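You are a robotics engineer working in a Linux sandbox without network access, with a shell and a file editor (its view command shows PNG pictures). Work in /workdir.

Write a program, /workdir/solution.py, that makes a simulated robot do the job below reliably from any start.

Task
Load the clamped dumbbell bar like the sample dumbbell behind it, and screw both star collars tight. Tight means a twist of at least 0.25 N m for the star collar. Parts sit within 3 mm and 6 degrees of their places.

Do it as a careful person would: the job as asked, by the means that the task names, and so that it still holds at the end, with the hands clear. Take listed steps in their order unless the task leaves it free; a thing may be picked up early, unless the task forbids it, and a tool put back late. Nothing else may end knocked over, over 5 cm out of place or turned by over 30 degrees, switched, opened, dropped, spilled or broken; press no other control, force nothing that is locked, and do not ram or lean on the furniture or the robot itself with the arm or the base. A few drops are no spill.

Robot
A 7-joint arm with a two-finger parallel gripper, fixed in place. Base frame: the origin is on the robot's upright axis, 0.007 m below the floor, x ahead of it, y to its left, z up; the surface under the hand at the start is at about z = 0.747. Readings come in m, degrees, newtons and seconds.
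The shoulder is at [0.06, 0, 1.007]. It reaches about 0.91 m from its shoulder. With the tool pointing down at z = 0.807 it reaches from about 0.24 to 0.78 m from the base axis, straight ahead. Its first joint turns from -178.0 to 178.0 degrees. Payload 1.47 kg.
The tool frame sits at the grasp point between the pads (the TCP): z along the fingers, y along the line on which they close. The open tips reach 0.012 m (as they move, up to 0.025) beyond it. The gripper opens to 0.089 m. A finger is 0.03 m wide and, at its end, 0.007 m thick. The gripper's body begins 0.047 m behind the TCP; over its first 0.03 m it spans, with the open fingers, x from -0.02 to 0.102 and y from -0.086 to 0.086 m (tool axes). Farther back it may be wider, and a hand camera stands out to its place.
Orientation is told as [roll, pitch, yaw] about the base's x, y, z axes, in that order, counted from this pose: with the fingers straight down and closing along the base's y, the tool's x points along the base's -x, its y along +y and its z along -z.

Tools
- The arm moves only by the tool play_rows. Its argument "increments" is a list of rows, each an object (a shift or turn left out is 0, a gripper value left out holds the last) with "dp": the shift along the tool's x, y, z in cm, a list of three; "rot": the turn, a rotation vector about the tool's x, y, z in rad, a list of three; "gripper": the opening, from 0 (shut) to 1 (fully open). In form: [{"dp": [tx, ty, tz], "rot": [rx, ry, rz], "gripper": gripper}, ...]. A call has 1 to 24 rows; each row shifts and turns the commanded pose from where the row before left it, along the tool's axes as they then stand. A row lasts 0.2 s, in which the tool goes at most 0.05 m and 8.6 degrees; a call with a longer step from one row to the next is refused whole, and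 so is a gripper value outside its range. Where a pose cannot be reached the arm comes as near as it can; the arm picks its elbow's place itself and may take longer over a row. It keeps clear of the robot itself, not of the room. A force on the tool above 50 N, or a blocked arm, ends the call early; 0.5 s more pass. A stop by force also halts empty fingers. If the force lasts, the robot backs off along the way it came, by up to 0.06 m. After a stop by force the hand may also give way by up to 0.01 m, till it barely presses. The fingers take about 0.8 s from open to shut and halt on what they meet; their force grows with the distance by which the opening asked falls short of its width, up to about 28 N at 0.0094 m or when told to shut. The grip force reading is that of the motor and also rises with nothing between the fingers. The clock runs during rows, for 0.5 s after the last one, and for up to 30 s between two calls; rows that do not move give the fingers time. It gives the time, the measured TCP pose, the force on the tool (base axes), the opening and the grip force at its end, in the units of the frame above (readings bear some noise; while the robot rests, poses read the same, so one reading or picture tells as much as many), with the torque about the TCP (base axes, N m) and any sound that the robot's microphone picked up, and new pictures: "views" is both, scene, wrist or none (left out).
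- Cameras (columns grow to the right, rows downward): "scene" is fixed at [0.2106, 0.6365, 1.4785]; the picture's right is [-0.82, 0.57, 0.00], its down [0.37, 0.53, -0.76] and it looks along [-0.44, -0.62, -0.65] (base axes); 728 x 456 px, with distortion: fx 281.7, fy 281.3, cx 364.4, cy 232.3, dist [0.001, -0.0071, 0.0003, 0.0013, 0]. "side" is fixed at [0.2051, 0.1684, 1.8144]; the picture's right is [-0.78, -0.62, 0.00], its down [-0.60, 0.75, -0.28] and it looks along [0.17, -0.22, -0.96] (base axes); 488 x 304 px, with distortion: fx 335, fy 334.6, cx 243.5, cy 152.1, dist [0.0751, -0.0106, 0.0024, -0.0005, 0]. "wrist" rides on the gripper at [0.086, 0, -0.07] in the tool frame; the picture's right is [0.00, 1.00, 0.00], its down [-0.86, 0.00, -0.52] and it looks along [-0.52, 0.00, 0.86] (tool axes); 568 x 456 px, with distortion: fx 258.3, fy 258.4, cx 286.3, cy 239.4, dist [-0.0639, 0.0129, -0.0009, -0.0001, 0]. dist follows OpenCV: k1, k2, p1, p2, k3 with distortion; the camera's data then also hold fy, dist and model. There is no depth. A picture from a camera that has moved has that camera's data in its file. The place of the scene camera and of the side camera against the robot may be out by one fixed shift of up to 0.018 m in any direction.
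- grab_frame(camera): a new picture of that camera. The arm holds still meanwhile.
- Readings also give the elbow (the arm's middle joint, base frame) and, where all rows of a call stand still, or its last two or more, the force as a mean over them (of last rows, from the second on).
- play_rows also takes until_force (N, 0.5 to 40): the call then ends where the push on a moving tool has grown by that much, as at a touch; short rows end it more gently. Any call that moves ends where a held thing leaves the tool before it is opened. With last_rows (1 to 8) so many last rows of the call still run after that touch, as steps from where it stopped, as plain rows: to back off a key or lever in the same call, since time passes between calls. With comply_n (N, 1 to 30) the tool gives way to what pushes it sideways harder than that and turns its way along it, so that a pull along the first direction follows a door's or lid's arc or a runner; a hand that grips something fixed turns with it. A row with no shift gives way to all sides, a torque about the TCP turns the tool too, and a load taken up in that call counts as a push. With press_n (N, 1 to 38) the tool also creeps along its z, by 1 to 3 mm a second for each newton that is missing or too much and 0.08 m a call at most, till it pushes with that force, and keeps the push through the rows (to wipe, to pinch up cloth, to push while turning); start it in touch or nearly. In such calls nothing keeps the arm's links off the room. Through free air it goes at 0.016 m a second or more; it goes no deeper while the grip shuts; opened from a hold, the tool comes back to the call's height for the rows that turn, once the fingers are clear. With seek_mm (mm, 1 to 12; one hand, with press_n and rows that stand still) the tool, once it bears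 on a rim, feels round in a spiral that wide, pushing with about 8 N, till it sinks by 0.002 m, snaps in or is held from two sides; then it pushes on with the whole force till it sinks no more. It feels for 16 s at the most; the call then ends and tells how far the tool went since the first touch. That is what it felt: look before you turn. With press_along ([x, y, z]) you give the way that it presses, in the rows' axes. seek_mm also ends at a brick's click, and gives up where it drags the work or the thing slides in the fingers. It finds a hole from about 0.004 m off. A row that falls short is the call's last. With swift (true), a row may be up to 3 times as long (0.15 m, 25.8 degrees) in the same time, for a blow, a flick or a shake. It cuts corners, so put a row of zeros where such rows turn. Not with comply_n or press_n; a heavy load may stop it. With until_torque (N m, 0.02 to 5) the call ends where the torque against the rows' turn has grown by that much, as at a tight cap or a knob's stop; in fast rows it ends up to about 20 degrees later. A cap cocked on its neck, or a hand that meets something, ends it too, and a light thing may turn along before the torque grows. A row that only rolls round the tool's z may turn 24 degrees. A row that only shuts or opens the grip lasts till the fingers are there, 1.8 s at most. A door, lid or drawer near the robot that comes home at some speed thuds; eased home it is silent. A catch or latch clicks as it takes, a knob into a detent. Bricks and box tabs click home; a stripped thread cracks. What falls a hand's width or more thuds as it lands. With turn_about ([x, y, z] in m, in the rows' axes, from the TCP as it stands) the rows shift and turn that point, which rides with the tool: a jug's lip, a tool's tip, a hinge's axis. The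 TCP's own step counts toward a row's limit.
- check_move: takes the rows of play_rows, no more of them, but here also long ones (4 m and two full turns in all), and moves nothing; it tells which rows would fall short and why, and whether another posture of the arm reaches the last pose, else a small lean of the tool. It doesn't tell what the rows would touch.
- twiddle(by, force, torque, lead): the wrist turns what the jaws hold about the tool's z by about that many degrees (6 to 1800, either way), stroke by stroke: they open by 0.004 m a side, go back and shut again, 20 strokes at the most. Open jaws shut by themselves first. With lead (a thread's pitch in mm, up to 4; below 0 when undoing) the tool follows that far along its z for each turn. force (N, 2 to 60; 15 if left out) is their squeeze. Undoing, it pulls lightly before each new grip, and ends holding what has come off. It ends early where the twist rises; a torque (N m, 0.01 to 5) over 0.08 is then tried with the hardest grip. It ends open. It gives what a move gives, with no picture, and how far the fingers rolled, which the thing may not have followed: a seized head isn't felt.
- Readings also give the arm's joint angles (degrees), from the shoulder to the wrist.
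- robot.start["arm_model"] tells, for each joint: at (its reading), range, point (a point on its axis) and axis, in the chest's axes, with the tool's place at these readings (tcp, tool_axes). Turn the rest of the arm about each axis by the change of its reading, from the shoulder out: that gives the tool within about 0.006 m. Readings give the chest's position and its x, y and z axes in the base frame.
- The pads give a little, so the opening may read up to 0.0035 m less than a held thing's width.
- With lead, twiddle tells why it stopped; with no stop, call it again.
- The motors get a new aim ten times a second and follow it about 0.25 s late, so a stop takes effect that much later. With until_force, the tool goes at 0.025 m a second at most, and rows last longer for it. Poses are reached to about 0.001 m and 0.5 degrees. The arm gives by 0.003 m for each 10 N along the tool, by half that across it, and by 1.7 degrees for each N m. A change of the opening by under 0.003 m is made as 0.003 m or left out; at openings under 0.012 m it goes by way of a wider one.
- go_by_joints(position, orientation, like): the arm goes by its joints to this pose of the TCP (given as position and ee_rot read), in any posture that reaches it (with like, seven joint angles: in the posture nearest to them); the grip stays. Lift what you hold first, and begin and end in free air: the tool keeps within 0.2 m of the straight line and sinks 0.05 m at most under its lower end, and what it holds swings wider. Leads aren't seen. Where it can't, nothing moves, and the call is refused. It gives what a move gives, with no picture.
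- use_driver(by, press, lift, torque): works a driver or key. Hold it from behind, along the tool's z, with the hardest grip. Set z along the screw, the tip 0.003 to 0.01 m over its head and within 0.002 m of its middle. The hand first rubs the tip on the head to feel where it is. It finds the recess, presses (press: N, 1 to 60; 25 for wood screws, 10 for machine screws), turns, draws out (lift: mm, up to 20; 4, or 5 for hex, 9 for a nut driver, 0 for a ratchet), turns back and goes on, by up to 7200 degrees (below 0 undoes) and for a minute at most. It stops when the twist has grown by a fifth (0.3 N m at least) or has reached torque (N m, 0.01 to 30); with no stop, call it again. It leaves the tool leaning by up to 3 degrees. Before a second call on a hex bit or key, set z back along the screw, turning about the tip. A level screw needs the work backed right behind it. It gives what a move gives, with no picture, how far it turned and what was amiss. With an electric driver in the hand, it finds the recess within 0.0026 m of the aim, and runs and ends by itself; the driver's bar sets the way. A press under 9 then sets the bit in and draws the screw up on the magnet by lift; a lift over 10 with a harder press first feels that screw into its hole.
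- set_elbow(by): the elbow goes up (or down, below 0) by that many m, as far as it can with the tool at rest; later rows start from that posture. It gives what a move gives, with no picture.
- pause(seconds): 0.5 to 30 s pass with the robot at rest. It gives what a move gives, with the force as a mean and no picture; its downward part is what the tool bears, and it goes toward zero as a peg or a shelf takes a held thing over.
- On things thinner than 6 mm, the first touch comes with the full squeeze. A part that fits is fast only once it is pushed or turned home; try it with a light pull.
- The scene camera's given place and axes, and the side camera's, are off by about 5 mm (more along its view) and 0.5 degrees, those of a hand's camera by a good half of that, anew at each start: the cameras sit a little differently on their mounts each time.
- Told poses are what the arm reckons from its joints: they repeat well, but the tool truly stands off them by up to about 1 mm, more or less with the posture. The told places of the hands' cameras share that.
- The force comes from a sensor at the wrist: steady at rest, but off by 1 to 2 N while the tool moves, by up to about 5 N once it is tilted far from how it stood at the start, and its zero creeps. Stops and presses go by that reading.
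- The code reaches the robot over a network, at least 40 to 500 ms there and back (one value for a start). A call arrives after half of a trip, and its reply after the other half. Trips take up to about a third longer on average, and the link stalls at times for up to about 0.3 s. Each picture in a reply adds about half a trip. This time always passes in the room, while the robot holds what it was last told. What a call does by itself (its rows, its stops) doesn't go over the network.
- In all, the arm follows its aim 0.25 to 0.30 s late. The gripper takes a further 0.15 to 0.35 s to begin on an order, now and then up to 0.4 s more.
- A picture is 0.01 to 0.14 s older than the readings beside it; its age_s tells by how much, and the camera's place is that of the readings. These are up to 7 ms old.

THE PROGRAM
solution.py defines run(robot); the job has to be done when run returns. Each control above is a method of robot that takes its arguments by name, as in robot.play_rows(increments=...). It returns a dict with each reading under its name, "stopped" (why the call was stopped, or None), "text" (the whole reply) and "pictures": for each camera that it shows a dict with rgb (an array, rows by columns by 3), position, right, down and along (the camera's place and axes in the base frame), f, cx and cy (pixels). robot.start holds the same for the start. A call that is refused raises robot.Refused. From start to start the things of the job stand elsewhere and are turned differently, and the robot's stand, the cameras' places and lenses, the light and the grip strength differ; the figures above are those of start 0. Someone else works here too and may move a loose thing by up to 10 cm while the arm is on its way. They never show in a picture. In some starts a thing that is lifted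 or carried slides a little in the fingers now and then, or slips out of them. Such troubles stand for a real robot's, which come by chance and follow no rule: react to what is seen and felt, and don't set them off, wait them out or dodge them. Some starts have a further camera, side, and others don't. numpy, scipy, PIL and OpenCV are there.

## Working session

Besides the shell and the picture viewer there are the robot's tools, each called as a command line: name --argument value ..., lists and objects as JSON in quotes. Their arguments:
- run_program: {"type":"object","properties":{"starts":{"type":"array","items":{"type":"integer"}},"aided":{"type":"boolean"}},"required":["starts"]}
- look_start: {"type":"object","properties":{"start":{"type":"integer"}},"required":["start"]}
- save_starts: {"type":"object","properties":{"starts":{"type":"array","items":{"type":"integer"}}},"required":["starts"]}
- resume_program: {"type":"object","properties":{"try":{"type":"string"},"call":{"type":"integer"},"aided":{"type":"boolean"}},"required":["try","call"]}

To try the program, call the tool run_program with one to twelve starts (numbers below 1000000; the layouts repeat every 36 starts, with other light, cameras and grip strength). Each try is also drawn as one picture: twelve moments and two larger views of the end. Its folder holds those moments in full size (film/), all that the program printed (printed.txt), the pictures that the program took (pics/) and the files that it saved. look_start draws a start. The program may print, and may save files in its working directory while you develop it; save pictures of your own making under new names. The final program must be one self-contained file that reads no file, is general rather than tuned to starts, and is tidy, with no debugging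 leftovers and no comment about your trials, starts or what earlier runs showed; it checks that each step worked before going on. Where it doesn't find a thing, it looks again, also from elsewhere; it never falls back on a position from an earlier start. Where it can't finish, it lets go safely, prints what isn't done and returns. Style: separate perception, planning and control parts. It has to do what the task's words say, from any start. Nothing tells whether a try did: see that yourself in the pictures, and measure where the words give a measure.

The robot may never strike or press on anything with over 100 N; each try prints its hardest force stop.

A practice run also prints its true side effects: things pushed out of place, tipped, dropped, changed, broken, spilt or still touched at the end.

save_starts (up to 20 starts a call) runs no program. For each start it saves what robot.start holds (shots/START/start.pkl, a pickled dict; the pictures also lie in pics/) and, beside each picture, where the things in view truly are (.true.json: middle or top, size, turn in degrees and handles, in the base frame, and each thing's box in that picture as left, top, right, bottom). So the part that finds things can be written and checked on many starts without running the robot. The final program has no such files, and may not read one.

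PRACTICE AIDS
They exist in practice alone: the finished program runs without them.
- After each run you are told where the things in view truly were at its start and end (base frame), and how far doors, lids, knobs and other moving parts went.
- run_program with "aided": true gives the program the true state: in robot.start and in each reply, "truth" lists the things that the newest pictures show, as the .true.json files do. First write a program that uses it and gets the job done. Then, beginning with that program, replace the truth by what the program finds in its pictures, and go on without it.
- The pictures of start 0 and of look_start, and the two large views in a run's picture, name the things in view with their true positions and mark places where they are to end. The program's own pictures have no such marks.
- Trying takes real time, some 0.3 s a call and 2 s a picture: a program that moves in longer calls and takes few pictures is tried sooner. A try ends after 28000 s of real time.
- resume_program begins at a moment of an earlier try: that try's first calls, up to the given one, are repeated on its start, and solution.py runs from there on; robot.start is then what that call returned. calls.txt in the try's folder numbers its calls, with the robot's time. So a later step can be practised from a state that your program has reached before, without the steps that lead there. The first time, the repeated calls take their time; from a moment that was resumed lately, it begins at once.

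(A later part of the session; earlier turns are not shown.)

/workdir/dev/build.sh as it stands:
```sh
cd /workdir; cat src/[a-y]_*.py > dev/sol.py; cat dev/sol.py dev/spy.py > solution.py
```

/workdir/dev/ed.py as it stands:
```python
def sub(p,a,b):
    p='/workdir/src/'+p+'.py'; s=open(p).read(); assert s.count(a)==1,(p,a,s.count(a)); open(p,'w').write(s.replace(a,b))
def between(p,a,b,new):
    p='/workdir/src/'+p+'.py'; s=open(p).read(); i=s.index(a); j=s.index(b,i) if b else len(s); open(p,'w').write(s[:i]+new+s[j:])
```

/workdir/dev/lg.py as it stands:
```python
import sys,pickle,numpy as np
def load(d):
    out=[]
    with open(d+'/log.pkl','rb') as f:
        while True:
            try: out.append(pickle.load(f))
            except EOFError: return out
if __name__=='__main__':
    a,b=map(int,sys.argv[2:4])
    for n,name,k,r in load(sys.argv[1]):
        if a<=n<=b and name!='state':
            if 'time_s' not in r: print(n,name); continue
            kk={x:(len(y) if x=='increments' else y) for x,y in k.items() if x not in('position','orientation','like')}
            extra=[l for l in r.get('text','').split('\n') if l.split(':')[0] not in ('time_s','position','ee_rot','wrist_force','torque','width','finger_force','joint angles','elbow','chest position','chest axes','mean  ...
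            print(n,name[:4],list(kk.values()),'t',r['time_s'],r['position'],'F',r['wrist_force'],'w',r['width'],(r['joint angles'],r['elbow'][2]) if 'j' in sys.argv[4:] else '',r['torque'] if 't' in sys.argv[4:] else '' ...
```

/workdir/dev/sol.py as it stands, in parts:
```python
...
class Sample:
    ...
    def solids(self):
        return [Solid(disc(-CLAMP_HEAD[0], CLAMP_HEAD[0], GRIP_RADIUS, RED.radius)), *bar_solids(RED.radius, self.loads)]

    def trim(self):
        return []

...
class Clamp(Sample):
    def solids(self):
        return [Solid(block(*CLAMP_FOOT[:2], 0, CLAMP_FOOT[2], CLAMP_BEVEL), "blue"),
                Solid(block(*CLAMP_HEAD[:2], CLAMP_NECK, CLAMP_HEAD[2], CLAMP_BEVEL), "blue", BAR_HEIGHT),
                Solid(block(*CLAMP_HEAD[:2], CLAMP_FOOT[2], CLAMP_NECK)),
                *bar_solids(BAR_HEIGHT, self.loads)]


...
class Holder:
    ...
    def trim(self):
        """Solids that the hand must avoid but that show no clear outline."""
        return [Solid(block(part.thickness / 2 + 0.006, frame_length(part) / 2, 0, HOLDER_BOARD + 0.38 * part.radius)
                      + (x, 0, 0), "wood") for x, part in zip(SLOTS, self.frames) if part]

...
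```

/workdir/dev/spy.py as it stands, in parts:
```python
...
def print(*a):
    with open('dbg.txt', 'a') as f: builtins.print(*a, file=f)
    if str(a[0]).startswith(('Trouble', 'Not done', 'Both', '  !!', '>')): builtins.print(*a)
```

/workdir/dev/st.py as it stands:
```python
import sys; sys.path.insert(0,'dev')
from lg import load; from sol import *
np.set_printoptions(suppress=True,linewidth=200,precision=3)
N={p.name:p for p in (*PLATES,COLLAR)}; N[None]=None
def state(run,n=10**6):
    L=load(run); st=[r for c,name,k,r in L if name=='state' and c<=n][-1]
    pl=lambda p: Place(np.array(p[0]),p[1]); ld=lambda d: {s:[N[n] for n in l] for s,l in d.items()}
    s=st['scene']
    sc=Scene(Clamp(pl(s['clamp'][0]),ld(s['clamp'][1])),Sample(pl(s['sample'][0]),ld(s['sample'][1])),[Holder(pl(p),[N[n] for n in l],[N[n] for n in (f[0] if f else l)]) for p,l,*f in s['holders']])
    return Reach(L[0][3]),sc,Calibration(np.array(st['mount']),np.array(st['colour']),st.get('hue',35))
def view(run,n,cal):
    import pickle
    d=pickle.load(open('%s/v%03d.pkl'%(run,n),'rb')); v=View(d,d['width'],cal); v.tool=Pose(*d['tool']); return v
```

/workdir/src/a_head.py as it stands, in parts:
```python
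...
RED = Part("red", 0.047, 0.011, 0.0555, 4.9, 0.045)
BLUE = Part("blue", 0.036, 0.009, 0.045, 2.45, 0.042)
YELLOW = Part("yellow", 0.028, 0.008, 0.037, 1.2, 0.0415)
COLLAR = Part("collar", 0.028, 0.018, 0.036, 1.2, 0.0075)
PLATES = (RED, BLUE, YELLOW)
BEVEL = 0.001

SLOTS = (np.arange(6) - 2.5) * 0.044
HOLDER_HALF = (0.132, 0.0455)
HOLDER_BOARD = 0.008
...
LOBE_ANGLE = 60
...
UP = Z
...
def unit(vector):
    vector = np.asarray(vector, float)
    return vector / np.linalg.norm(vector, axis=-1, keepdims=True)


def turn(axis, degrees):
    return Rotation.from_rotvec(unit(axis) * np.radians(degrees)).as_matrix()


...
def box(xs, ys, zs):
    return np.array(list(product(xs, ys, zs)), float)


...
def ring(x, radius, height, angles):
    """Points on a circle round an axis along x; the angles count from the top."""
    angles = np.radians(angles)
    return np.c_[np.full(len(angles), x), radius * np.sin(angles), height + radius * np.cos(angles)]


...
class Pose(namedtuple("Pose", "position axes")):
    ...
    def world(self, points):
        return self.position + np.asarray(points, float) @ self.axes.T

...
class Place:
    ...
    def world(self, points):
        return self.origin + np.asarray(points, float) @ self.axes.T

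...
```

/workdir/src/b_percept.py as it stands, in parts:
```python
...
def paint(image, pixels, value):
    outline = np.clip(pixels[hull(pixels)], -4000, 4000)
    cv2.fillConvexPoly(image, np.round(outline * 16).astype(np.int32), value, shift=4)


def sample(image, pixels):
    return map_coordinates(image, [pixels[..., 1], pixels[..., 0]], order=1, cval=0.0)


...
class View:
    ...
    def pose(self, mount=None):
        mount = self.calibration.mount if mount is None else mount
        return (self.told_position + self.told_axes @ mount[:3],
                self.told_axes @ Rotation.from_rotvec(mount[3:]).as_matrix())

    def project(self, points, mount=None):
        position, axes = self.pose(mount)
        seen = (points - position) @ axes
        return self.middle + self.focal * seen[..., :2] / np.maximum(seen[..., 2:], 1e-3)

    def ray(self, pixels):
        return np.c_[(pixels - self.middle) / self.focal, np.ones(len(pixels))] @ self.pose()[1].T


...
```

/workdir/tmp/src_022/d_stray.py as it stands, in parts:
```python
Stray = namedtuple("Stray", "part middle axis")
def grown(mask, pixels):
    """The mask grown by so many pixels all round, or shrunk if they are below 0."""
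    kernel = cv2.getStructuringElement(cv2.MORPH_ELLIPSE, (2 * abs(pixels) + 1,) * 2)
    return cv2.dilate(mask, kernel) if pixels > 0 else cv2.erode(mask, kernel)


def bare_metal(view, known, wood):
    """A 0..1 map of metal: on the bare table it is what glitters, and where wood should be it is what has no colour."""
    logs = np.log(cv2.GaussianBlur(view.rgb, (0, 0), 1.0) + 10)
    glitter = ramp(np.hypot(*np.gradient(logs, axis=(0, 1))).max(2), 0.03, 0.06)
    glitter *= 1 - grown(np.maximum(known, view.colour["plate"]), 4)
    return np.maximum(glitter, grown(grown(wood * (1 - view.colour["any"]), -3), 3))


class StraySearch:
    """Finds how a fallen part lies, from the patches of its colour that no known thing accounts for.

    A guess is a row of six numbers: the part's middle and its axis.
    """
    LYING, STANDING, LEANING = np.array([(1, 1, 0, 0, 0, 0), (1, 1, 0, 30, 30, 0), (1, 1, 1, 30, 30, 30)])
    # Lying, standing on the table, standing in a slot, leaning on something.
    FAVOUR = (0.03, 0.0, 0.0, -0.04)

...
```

View /workdir/tmp/a.png

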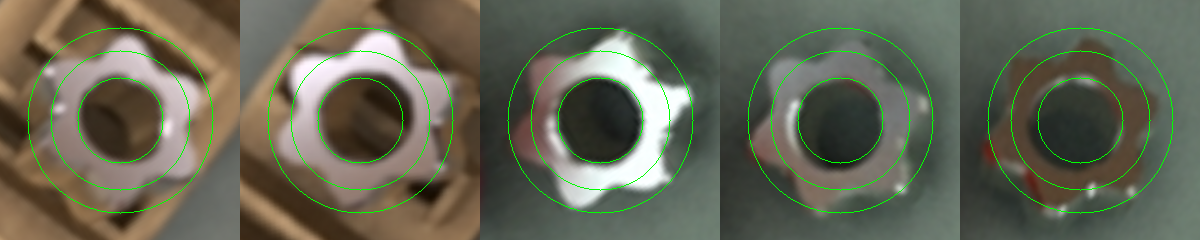

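```bash
cd /workdir && cp src/d_stray.py tmp/d_stray_cem.py && dev/py - <<'EOF'
from ed import *
between('d_stray','class StraySearch',None,'''def colour_evidence(view, scene, part):
    """Maps of where the part's colour shows on no known thing, and of where nothing can hide the part."""
    pieces = [(solid, view.project(thing.place.world(solid.corners)))
              for thing in scene.things for solid in thing.solids() + thing.trim()]

    def mask(wanted):
        image = np.zeros_like(view.clear)
        for solid, pixels in pieces:
            if wanted(solid):
                paint(image, pixels, 1)
        return image

    if part is COLLAR:
        colour = bare_metal(view, mask(lambda solid: True), mask(lambda solid: solid.colour == "wood"))
    else:
        colour = view.colour[part.name]
    alike = grown(mask(lambda solid: solid.colour in (part.name, None)), 3)
    tall = grown(mask(lambda solid: np.ptp(solid.corners[:, 2]) > 0.012), 3)
    return grown(grown(view.clear * colour * (1 - alike), 14), -14), view.clear * (1 - tall)


def edge_directions(view):
    """The cosine and sine of twice the direction of the edge at each pixel; near 0 where there is no edge."""
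    down, right = np.gradient(np.log(cv2.GaussianBlur(view.rgb, (0, 0), 0.8) + 20), axis=(0, 1))
    doubled = np.sum((down - 1j * right) ** 2, axis=2)
    doubled *= view.clear / (np.abs(doubled) + 0.1 ** 2)
    return cv2.GaussianBlur(np.dstack([doubled.real, doubled.imag]), (0, 0), 0.8)


@lru_cache(maxsize=None)
def face_outlines(part):
    """The rim and the hole of a part that lies along x."""
    angles = np.arange(0, 360, 3)
    spokes, lobes = ring(0, 1, 0, angles), np.abs(np.cos(np.radians(angles * 180 / LOBE_ANGLE))) ** 2.6
    radii = part.radius - BEVEL / 2 - (part is COLLAR) * LOBE_HEIGHT * (1 - lobes)
    return radii[:, None] * spokes, HOLE_RADIUS * spokes


class StraySearch:
    """Finds how a fallen part lies, by matching its edges and its colour in several pictures at once."""
    HALF, PLAY = 62, 40

    def __init__(self, views, scene, part):
        self.views, self.part, self.table_z = views, part, scene.clamp.place.origin[2]
        self.colours, bares = zip(*(colour_evidence(view, scene, part) for view in views))
        self.maps = [np.dstack([edge_directions(view), colour - (1 - colour) * (0.2 * view.clear + 0.8 * bare)])
                     for view, colour, bare in zip(views, self.colours, bares)]

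    def spots(self, near, half, count):
        """The points round a place at which all pictures show a patch of the part's colour and size."""
        steps = np.arange(-half, half, 0.004)
        points = box(near[0] + steps, near[1] + steps, self.table_z + np.arange(0.01, 0.07, 0.01))
        votes = 0
        for view, colour in zip(self.views, self.colours):
            size = view.focal[0] * self.part.radius / np.linalg.norm(near - view.pose()[0])
            patches = cv2.GaussianBlur(colour, (0, 0), 0.6 * size) - cv2.GaussianBlur(colour, (0, 0), 1.5 * size)
            votes += np.sqrt(sample(patches, view.project(points)).clip(0))
        for _ in range(count):
            spot = points[votes.argmax()]
            votes[np.hypot(*(points - spot).T[:2]) < 0.04] = -1
            yield spot

    def _template(self, view, middle, axes):
        """How the maps would look round the part's middle."""
        back = unit(view.pose()[0] - middle) @ axes
        rim, hole = face_outlines(self.part)
        lift = np.sign(back[0]) * (self.part.thickness - BEVEL) / 2 * X
        outlines = np.array([rim + lift, hole + lift, rim - lift])
        pixels = view.project(middle + outlines @ axes.T) - view.project(middle) + self.HALF
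        strides = (np.roll(pixels, 1, 1) - np.roll(pixels, -1, 1)) @ (0.5, 0.5j)
        size = view.focal[0] * self.part.radius / np.linalg.norm(middle - view.pose()[0])
        weights = strides ** 2 / (np.abs(strides) + 1e-9) / (10 * size)
        weights[:2] *= min(0.3 + 2 * abs(back[0]), 1)
        weights[2] *= np.cross(np.roll(rim, 1, 0) - np.roll(rim, -1, 0), X) @ back > 0
        template = np.zeros((2 * self.HALF + 1, 2 * self.HALF + 1, 3), np.float32)
        paint(template, np.vstack(pixels), (0, 0, (0.1 if self.part is COLLAR else 0.3) / size ** 2))
        columns, rows = np.round(pixels).clip(0, 2 * self.HALF).astype(int).T
        np.add.at(template[..., :2], (rows, columns), np.dstack([weights.real.T, weights.imag.T]))
        return template

    def _match(self, middle, reach, attitudes):
        """The best score, middle and axes for these attitudes and the points within reach of the middle."""
        steps = np.linspace(-reach, reach, 31)
        points = middle + box(steps, steps, steps).reshape(31, -1, 3)
        margin, windows = self.HALF + self.PLAY, []
        for view, maps in zip(self.views, self.maps):
            window = cv2.warpAffine(maps, np.c_[np.eye(2), margin - view.project(middle)], (2 * margin + 1,) * 2)
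            windows.append((view, window, np.float32(view.project(points) - view.project(middle) + self.PLAY)))
        matches = []
        for axes in attitudes:
            scores = sum(cv2.remap(cv2.matchTemplate(window, self._template(view, middle, axes), cv2.TM_CCORR),
                                   pixels, None, cv2.INTER_LINEAR) for view, window, pixels in windows)
            depth = self.part.radius * np.hypot(*axes[:2, 0]) + self.part.thickness / 2 * abs(axes[2, 0])
            scores[points[..., 2] < self.table_z + depth - 0.005] = -np.inf
            matches.append((scores.max() / len(windows), points.reshape(-1, 3)[scores.argmax()], axes))
        return sorted(matches, key=lambda match: -match[0])

    def fit(self, spot):
        """The best match near a spot, and its score."""
        ranks = np.arange(150)
        rolls = range(0, LOBE_ANGLE, 15) if self.part is COLLAR else [0]
        attitudes = [turn(Z, 137.5 * rank) @ turn(Y, np.degrees(np.arcsin(rank / ranks[-1]))) @ turn(X, roll)
                     for rank in ranks for roll in rolls]
        matches = []
        for score, middle, axes in self._match(spot, 0.024, attitudes)[:3]:
            for step in (8, 5, 3, 1.5):
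                nudges = Rotation.from_rotvec(box(*[(0, -step, step)] * 3), degrees=True).as_matrix()
                score, middle, axes = self._match(middle, 0.001 * step, axes @ nudges)[0]
            matches.append((score, middle, axes[:, 0]))
        score, middle, axis = max(matches, key=lambda match: match[0])
        print("  stray", self.part.name, "%.2f" % score, np.round(1000 * middle, 1), np.round(axis, 2))  #dbg
        if abs(axis[2]) > 0.98 and middle[2] < self.table_z + self.part.thickness / 2 + 0.003:
            middle, axis = np.r_[middle[:2], self.table_z + self.part.thickness / 2], UP
        return score, Stray(self.part, middle, axis)
''')
sub('a_head','BEVEL = 0.001\n','BEVEL = 0.001\nHOLE_RADIUS = 0.013\nLOBE_HEIGHT = 0.0068\n')
EOF
sh dev/build.sh; cat > dev/t9.py <<'EOF'
from st import *
import time,sol
sol.print=lambda *a:None
A='runs/021_start80'; B='runs/022_start'
def frames(R,a,k=5,skip=3): return [n for n,name,_,r in load(R) if name=='grab_frame' and n>a][skip:skip+k]
CASES=[(A,RED,(50,52,54,56),(0.47,0.341)),(A,COLLAR,(68,70,72,74),(0.5446,0.0352)),(A,BLUE,(92,94,96,100),(0.532,-0.04)),(A,COLLAR,(114,116,118,122),(0.449,0.4237)),(A,YELLOW,(134,136,138,142),(0.525,0.03)),
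 *[(B+'95',COLLAR,frames(B+'95',a),(0.44,0.157)) for a in(359,400,428)],(B+'89',COLLAR,frames(B+'89',222),(0.591,0.313)),(B+'89',RED,frames(B+'89',61),(0.563,0.346)),(B+'85',RED,frames(B+'85',42),(0.459,0.199)),(B+'92',YELLOW,frames(B+'92',502),(0.563,0.122)),(B+'83',COLLAR,frames(B+'83',184),(0.34,0.4))]
for i in eval(sys.argv[1]):
    R,part,ns,p=CASES[i]
    reach,sc,cal=state('runs/019_start80',47) if R==A else state(R,ns[0]); cal.wood_hue={'80':24,'92':46,'95':39}.get(R[-2:],30)
    T={n:r['truth'] for n,name,k,r in load(R) if name=='grab_frame'}
    vs=[view(R,n,cal) for n in ns]; p=vs[-2].pose()[0]; d=vs[-2].ray(np.array([[286,203.]]))[0]; p=p+d*(sc.clamp.place.origin[2]-p[2])/d[2]; print(i,part.name)
    for V,half,cnt in((vs[:2],0.25,2),(vs,0.07,1)):
        S=StraySearch(V,sc,part)
        for spot in S.spots(p,half,cnt):
            t=time.time(); s,st=S.fit(spot)
            tr=min((t for n in ns for t in T[n] if part.name in t['name']),key=lambda t:np.linalg.norm(t['centre']-st.middle),default=None)
            print('  ',len(V),(1000*(spot-st.middle)).round(),'%.2f'%s,(1000*st.middle).round(1),st.axis.round(2),'%.0fs'%(time.time()-t),tr and len(V)>2 and [tr[k] for k in ('centre','yaw','tilt') if k in tr] or '',flush=True)
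EOF
export OMP_NUM_THREADS=1; (dev/py dev/t9.py 'range(0,6)' > tmp/p1.txt 2>&1 &  dev/py dev/t9.py 'range(6,13)' > tmp/p2.txt 2>&1; wait); cat tmp/p1.txt tmp/p2.txt
```

```text
0 red
   2 [-1. -3.  2.] 0.87 [470.  341.5 781.1] [ 0.22 -0.97 -0.  ] 5s 
   2 [26. 12.  5.] 0.45 [475.2 303.1 738.7] [0. 0. 1.] 4s 
   4 [7. 2. 3.] 0.81 [470.  341.2 780.6] [ 0.22 -0.97 -0.  ] 9s [[0.47, 0.341, 0.781], 14.0, 90]
1 collar
   2 [  0. -23.  17.] 0.40 [313.2   7.7 776. ] [ 0.64  0.1  -0.76] 9s 
   2 [-8. 16.  4.] 0.42 [301.2   4.2 769.4] [ 0.52  0.02 -0.85] 8s 
   4 [11. -8.  1.] 0.38 [522.3 104.3 742.2] [0. 0. 1.] 17s [[0.523, 0.104, 0.741], -80.0, 0]
2 blue
   2 [-3.  2.  6.] 1.63 [ 547.5 -102.9  737.7] [0. 0. 1.] 4s 
   2 [ 5. 39. 33.] 1.10 [547.7 -99.9 759.7] [ 0.3   0.08 -0.95] 5s 
   4 [ 2. -1.  6.] 1.77 [ 546.7 -104.3  737.7] [0. 0. 1.] 10s 
3 collar
   2 [0. 0. 1.] 1.09 [457.4 396.7 742.2] [0. 0. 1.] 9s 
   2 [-24.  31.  32.] 0.90 [457.4 397.8 751.3] [ 0.09 -0.28 -0.96] 9s 
   4 [0. 0. 1.] 0.93 [457.4 397.  742.2] [0. 0. 1.] 17s 
4 yellow
   2 [ 13.   1. -14.] 0.40 [528.5  27.6 767.1] [-0.21  0.97  0.09] 5s 
   2 [-28.  -7.  -3.] 0.40 [529.   27.6 766.4] [-0.22  0.97  0.1 ] 5s 
   4 [6. 3. 1.] 0.66 [527.4  25.6 761.8] [ 0.24 -0.97  0.03] 9s 
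5 collar
   2 [ -7.  -5. -14.] 0.58 [206.3 179.4 764.1] [-0.7   0.17 -0.7 ] 9s 
   2 [30. -1. 35.] 0.58 [209.1 183.5 764.9] [ 0.92  0.28 -0.28] 9s 
   5 [-3. -2.  2.] 0.67 [462.  148.5 768.9] [ 0.05 -0.11 -0.99] 22s [[0.462, 0.148, 0.77], 172.0, 172]
6 collar
   2 [ -0. -15.  -4.] 0.63 [213.4 182.7 764.9] [ 0.89  0.33 -0.31] 9s 
   2 [39. -9. 35.] 0.63 [214.  180.7 765.6] [ 0.92  0.31 -0.26] 9s 
   5 [ -7.  -6. -19.] 0.59 [468.1 150.1 768.9] [-0.03 -0.05 -1.  ] 21s [[0.468, 0.15, 0.77], 173.0, 180]
7 collar
   2 [  0. -12.  -5.] 0.63 [213.  183.3 764.9] [ 0.89  0.35 -0.3 ] 9s 
   2 [ -2.  -3. -18.] 0.66 [466.6 150.1 768.5] [-0.14 -0.03 -0.99] 9s 
   5 [-6. -3. -9.] 0.60 [466.9 150.1 768.9] [-0.05  0.01 -1.  ] 23s [[0.468, 0.15, 0.77], 173.0, 180]
8 collar
   2 [ 3. -6. 12.] 0.40 [594.9 310.7 775.4] [ 0.56 -0.76 -0.33] 9s 
   2 [-11.   4. -11.] 0.55 [396.8  44.5 808.5] [ 0.48  0.57 -0.67] 9s 
   5 [ 2. -1. 15.] 0.38 [595.5 309.4 772.8] [ 0.62 -0.76 -0.21] 22s [[0.596, 0.309, 0.773], 110.0, 103]
9 red
   2 [-1. -1.  5.] 0.63 [562.6 345.9 792.4] [-0.64  0.77 -0.01] 4s 
   2 [-29. -32. -27.] 0.50 [559.2 352.9 775.2] [ 0.43 -0.72 -0.54] 4s 
   5 [-1.  3.  6.] 0.76 [562.8 346.7 791.8] [-0.64  0.77  0.  ] 11s [[0.562, 0.346, 0.792], 39.0, 90]
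10 red
   2 [-12.  34.  16.] 1.37 [431.4 -41.6 793.1] [ 0.47  0.1  -0.88] 5s 
   2 [16. 34. 28.] 1.73 [438.6 -98.2 780.8] [ 0.   -0.64 -0.77] 5s 
   5 [-1.  3.  4.] 0.69 [456.3 197.2 805.1] [-0.48  0.88 -0.01] 12s [[0.457, 0.197, 0.804], 29.0, 90]
11 yellow
   2 [ 0. -1.  4.] 0.70 [563.2 122.7 779.7] [ 0.84 -0.54 -0.03] 5s 
   2 [ -7. -40. -23.] 0.69 [562.6 121.7 776.6] [-0.84  0.55  0.06] 5s 
   5 [ 1. -1.  4.] 0.77 [563.  122.3 780.1] [-0.84  0.54  0.01] 11s [[0.563, 0.122, 0.779], 58.0, 90]
12 collar
   2 [14.  5. -4.] 0.66 [ 98.2 254.2 767.1] [ 0.15  0.98 -0.13] 8s 
   2 [29. 15. 21.] 0.62 [122.5 263.5 782. ] [-0.16  0.58 -0.8 ] 8s 
   5 [ 31. -29. -16.] 0.39 [108.9 259.9 769.6] [-0.5  -0.85 -0.17] 20s [[0.16, 0.383, 0.778], -28.0, 90]
```

```bash
cd /workdir && wc -l src/*.py && cat dev/build.sh
```

```text
  198 src/a_head.py
  145 src/b_percept.py
  295 src/c_fit.py
  133 src/d_stray.py
  118 src/m_plan.py
  280 src/n_plan.py
  190 src/p_arm.py
  152 src/q_scout.py
  244 src/r_job.py
    9 src/y_run.py
 1764 total
cd /workdir; cat src/[a-y]_*.py > dev/sol.py; cat dev/sol.py dev/spy.py > solution.py
```

```bash
cd /workdir && cat src/a_head.py src/b_percept.py
```

```text
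"""Load the clamped dumbbell bar like the sample and screw both star collars tight.

Lengths are in m, forces in N, torques in N m and angles in degrees, all in the base frame.
"""
from collections import namedtuple
from contextlib import suppress
from dataclasses import dataclass, field, replace
from functools import lru_cache
from itertools import groupby, product

import cv2
import numpy as np
from scipy.ndimage import map_coordinates
from scipy.optimize import least_squares
from scipy.spatial import ConvexHull
from scipy.spatial.transform import Rotation

# ======================================================================================
# Shapes of the things and of the hand
# ======================================================================================

# stand: height of the middle over the table while in the holder.
# reach: distance of the TCP from the middle while the part is held.
Part = namedtuple("Part", "name radius thickness stand weight reach")
RED = Part("red", 0.047, 0.011, 0.0555, 4.9, 0.045)
BLUE = Part("blue", 0.036, 0.009, 0.045, 2.45, 0.042)
YELLOW = Part("yellow", 0.028, 0.008, 0.037, 1.2, 0.0415)
COLLAR = Part("collar", 0.028, 0.018, 0.036, 1.2, 0.0075)
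PLATES = (RED, BLUE, YELLOW)
BEVEL = 0.001
HOLE_RADIUS = 0.013
LOBE_HEIGHT = 0.0068

SLOTS = (np.arange(6) - 2.5) * 0.044
HOLDER_HALF = (0.132, 0.0455)
HOLDER_BOARD = 0.008
HOLDER_WALLS = 0.028

BAR_HEIGHT = 0.095
BAR_RADIUS = 0.0125
BAR_SHOULDER = 0.070
BAR_TIP = 0.144
THREAD_START = 0.136
THREAD_PITCH = 0.006
CLAMP_FOOT = (0.055, 0.050, 0.008)
CLAMP_HEAD = (0.024, 0.031, 0.120)
CLAMP_NECK = 0.072
CLAMP_BEVEL = 0.002
GRIP_RADIUS = 0.0145
BAR_SECTIONS = ((0.026, 0.062, GRIP_RADIUS), (0.062, BAR_SHOULDER, 0.022), (BAR_SHOULDER, BAR_TIP, BAR_RADIUS))

ROUGH_TABLE_Z = 0.742

CAMERA_IN_TOOL = np.array([0.0855, -0.001, -0.0707])
CAMERA_PITCH = 31.1
RIM_HALO = 0.0007
SIGHT_ABOVE_MIDDLE = 8
FULL_OPENING = 0.0888
# Half width, inner and outer distance from the pad, least and greatest distance from the tip.
FINGER_SECTIONS = ((0.015, 0.0, 0.007, 0.0, 0.038), (0.008, 0.0, 0.014, 0.010, 0.038),
                   (0.018, 0.003, 0.026, 0.038, 0.055), (0.018, 0.003, 0.042, 0.052, 0.085))
PALM = ((-0.02, 0.02), (-0.05, 0.05), (-0.077, -0.047))
HOUSING = ((-0.04, 0.04), (-0.065, 0.065), (-0.16, -0.077))
CAMERA_BOX = ((0.02, 0.11), (-0.04, 0.04), (-0.11, -0.06))
WRIST = ((-0.045, 0.045), (-0.045, 0.045), (-0.30, -0.16))

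FINGER_HALF_WIDTH = FINGER_SECTIONS[0][0]

CARRY_HEIGHT = 0.16
STAND_OFF = 0.006
FINGER_ROOM = 0.018
GOOD_FIT = 0.6
TIGHT = 0.5
SAMPLE_ROLL = 0.018
STRADDLE_OPENING = 0.033
COLLAR_WIDTH = 0.053
COLLAR_OPENING = 0.064
COLLAR_OFFSET = 0.008
LOBE_ANGLE = 60
LOOK_LEANS = (0, 8, -8, 16, -16, 24, -24, 32)
WORK_LEANS = sorted(range(-36, 37, 6), key=abs)
ALL_LEANS = sorted(range(-180, 180, 10), key=abs)
SLANTS = (55, 45, 65, 35)

X, Y, Z = np.eye(3)
UP = Z
TOOL_AT_ZERO = np.diag([-1.0, 1.0, -1.0])


class Trouble(Exception):
    """A step did not work."""


def unit(vector):
    vector = np.asarray(vector, float)
    return vector / np.linalg.norm(vector, axis=-1, keepdims=True)


def turn(axis, degrees):
    return Rotation.from_rotvec(unit(axis) * np.radians(degrees)).as_matrix()


def frame(first, second):
    """Axes, as columns, of which one runs along first and the next as near as may be along second."""
    third = unit(np.cross(first, second))
    return np.column_stack([first, np.cross(third, first), third])


def heading(degrees):
    return np.array([np.cos(np.radians(degrees)), np.sin(np.radians(degrees)), 0.0])


def yaw_of(vector):
    return float(np.degrees(np.arctan2(vector[1], vector[0])))


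def tip_reach(width):
    """How far the finger tips stand beyond the TCP at this opening."""
    return np.sqrt(0.055 ** 2 - (width / 2 - 0.009) ** 2) - 0.030


def frame_length(part):
    return 1.6 * part.radius + 0.012


def finger_blocks(width):
    """The x, y and z ranges, in the tool's axes, of the blades, ribs and links of both fingers."""
    pad, tip = width / 2, tip_reach(width)
    return [((-half, half), (side * (pad + inner), side * (pad + outer)), (tip - root, tip - end))
            for side in (-1, 1) for half, inner, outer, end, root in FINGER_SECTIONS]


def box(xs, ys, zs):
    return np.array(list(product(xs, ys, zs)), float)


def block(half_x, half_y, bottom, top, bevel=0.0):
    """Corners of an upright block with bevelled edges."""
    sizes = np.array([half_x, half_y, (top - bottom) / 2]) - bevel * (1 - np.eye(3))
    return np.vstack([box(*np.outer(size, (-1, 1))) for size in sizes]) + (top + bottom) / 2 * UP


def ring(x, radius, height, angles):
    """Points on a circle round an axis along x; the angles count from the top."""
    angles = np.radians(angles)
    return np.c_[np.full(len(angles), x), radius * np.sin(angles), height + radius * np.cos(angles)]


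def disc(x0, x1, radius, height):
    """Corners of a cylinder with bevelled edges that lies along x."""
    x0, x1 = sorted((x0, x1))
    return np.vstack([ring(x, r, height, np.arange(0, 360, 7.5)) for x, r in
                      ((x0, radius - BEVEL), (x0 + BEVEL, radius), (x1 - BEVEL, radius), (x1, radius - BEVEL))])


class Pose(namedtuple("Pose", "position axes")):
    """Where the TCP is, and the tool's axes as columns."""

    def moved(self, shift):
        return Pose(self.position + shift, self.axes)

    def swung(self, pivot, axis, degrees):
        rotation = turn(axis, degrees)
        return Pose(pivot + rotation @ (self.position - pivot), rotation @ self.axes)

    def at_height(self, z):
        return self.moved((z - self.position[2]) * UP)

    def world(self, points):
        return self.position + np.asarray(points, float) @ self.axes.T

    def local(self, points):
        return (np.asarray(points, float) - self.position) @ self.axes


@dataclass
class Place:
    """Where a thing stands on the table; its own x runs along its length."""
    origin: np.ndarray
    yaw: float

    @property
    def along(self):
        return heading(self.yaw)

    @property
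    def axes(self):
        return np.column_stack([self.along, heading(self.yaw + 90), UP])

    def world(self, points):
        return self.origin + np.asarray(points, float) @ self.axes.T

    def local(self, points):
        return (np.asarray(points, float) - self.origin) @ self.axes

    def shifted(self, change):
        return Place(self.origin + change[:3], self.yaw + np.degrees(change[3]))


# ======================================================================================
# Perception
# ======================================================================================

def ramp(values, low, high):
    return np.clip((values - low) / (high - low), 0, 1)


def hull(pixels):
    """Indices of the corners of the outline round these pixels."""
    return cv2.convexHull(pixels.astype(np.float32), returnPoints=False).ravel()


def paint(image, pixels, value):
    outline = np.clip(pixels[hull(pixels)], -4000, 4000)
    cv2.fillConvexPoly(image, np.round(outline * 16).astype(np.int32), value, shift=4)


def sample(image, pixels):
    return map_coordinates(image, [pixels[..., 1], pixels[..., 0]], order=1, cval=0.0)


@dataclass
class Calibration:
    """What has been learnt about the wrist camera: its error on the mount and how it shows table and wood."""
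    mount: np.ndarray = field(default_factory=lambda: np.zeros(6))
    table_colour: np.ndarray = field(default_factory=lambda: np.ones(3))
    wood_hue: float = 33.0


class View:
    """An undistorted wrist picture with its camera's pose and a 0..1 map for each colour."""

    def __init__(self, picture, width, calibration):
        self.calibration = calibration
        self.focal = np.array([picture["f"], picture.get("fy", picture["f"])])
        self.middle = np.array([picture["cx"], picture["cy"]])
        matrix = np.vstack([np.c_[np.diag(self.focal), self.middle], [0, 0, 1]])
        self.rgb = cv2.undistort(np.asarray(picture["rgb"], np.float32), matrix,
                                 np.asarray(picture.get("dist", np.zeros(5)), float))
        self.told_position = np.asarray(picture["position"], float)
        self.told_axes = np.column_stack([picture["right"], picture["down"], picture["along"]])
        self.clear = self._clear_of_hand(width)
        self.sort_colours()

    def _clear_of_hand(self, width):
        sin, cos = np.sin(np.radians(CAMERA_PITCH)), np.cos(np.radians(CAMERA_PITCH))
        camera_axes = np.array([[0, 1, 0], [-cos, 0, -sin], [-sin, 0, cos]]).T
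        solids = [box(*ranges) for ranges in finger_blocks(width)] + [box((-0.02, 0.03), (-0.06, 0.06), (-0.047,))]
        clear = np.zeros(self.rgb.shape[:2], np.float32)
        clear[3:-3, 3:-3] = 1
        for solid in solids:
            seen = (solid - CAMERA_IN_TOOL) @ camera_axes
            paint(clear, self.middle + self.focal * seen[:, :2] / seen[:, 2:], 0)
        return cv2.erode(clear, np.ones((9, 9), np.uint8))

    def sort_colours(self):
        """Split the picture by hue, with the table counted as grey."""
        r, g, b = cv2.split(cv2.GaussianBlur(self.rgb, (0, 0), 0.7) / self.calibration.table_colour.astype(np.float32))
        total = r + g + b + 25
        redness, yellowness, warmth = (r - g) / total, (g - b) / total, (r - b) / total
        self.tint = {"red": redness - 0.7 * np.maximum(yellowness, 0), "yellow": yellowness,
                     "blue": -warmth, "wood": warmth}
        red = ramp(self.tint["red"], 0.15, 0.25)
        self.hue = np.degrees(np.arctan2(yellowness, redness))
        yellow = ramp(yellowness, 0.08, 0.13) * ramp(self.hue - self.calibration.wood_hue, 7, 12)
        blue = ramp(-warmth, 0.09, 0.17)
        plate = np.minimum(red + blue, 1)
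        wood = ramp(warmth, 0.06, 0.11) * (1 - plate)
        self.colour = {"red": red, "yellow": yellow, "blue": blue, "plate": plate, "wood": wood, "any": plate + wood}

    def pose(self, mount=None):
        mount = self.calibration.mount if mount is None else mount
        return (self.told_position + self.told_axes @ mount[:3],
                self.told_axes @ Rotation.from_rotvec(mount[3:]).as_matrix())

    def project(self, points, mount=None):
        position, axes = self.pose(mount)
        seen = (points - position) @ axes
        return self.middle + self.focal * seen[..., :2] / np.maximum(seen[..., 2:], 1e-3)

    def ray(self, pixels):
        return np.c_[(pixels - self.middle) / self.focal, np.ones(len(pixels))] @ self.pose()[1].T


class Search:
    """Slides and turns a pattern of coloured points over a square patch of the table."""

    def __init__(self, views, middle, half, cell):
        self.views, self.cell, self.table_z = views, cell, middle[2]
        self.margin = int(0.18 / cell)
        steps = np.arange(-int(half / cell) - self.margin, int(half / cell) + self.margin + 1) * cell
        self.x, self.y = np.meshgrid(middle[0] + steps, middle[1] + steps, indexing="ij")
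        self.size = len(steps) - 2 * self.margin
        self.layers = {}

    def _layer(self, colour, level):
        if (colour, level) not in self.layers:
            points = np.dstack([self.x, self.y, np.full_like(self.x, self.table_z + level * self.cell)])
            votes, seen = 0.0, 0.0
            for view in self.views:
                pixels = view.project(points).astype(np.float32)
                clear = cv2.remap(view.clear, pixels, None, cv2.INTER_LINEAR)
                votes = votes + clear * cv2.remap(view.colour[colour], pixels, None, cv2.INTER_LINEAR)
                seen = seen + clear
            self.layers[colour, level] = (votes + 0.003) / (seen + 0.01)
        return self.layers[colour, level]

    def share(self, colour, points, yaw):
        """For each cell, the share of the points that show this colour if the thing stands there."""
        cells = np.round(Place(np.zeros(3), yaw).world(points) / self.cell).astype(int)
        total = np.zeros((self.size, self.size), np.float32)
        for i, j, level in cells + (self.margin, self.margin, 0):
            total += self._layer(colour, level)[i:i + self.size, j:j + self.size]
        return total / len(cells)

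    def best(self, pattern, yaws, count=1, apart=0.12):
        """The best places, with their scores; pattern(search, yaw) scores all cells."""
        scores = np.array([pattern(self, yaw) for yaw in yaws])
        top, which = scores.max(0), scores.argmax(0)
        inner = slice(self.margin, -self.margin)
        x, y = self.x[inner, inner], self.y[inner, inner]
        found = []
        for _ in range(count):
            cell = np.unravel_index(top.argmax(), top.shape)
            found.append((float(top[cell]), Place(np.array([x[cell], y[cell], self.table_z]), yaws[which[cell]])))
            top[np.hypot(x - x[cell], y - y[cell]) < apart] = -np.inf
        return found


def rim_of_rectangle(half_x, half_y, height, count=5):
    steps = np.linspace(-1, 1, count)
    return np.vstack([box(steps * half_x, (-half_y, half_y), (height,)),
                      box((-half_x, half_x), steps[1:-1] * half_y, (height,))])


def clamp_pattern(search, yaw):
    foot_x, foot_y, foot_z = CLAMP_FOOT
    head_x, head_y, head_z = CLAMP_HEAD
    bar = box((-0.055, -0.045, -0.035, 0.035, 0.045, 0.055), (-0.007, 0.007), (BAR_HEIGHT,))
    return (0.6 * search.share("blue", rim_of_rectangle(foot_x - 0.004, foot_y - 0.004, foot_z), yaw)
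            + 0.4 * search.share("blue", rim_of_rectangle(head_x - 0.005, head_y - 0.005, head_z, 4), yaw)
            - 0.7 * search.share("blue", rim_of_rectangle(foot_x + 0.008, foot_y + 0.008, foot_z), yaw)
            - 0.3 * search.share("blue", bar, yaw))
```

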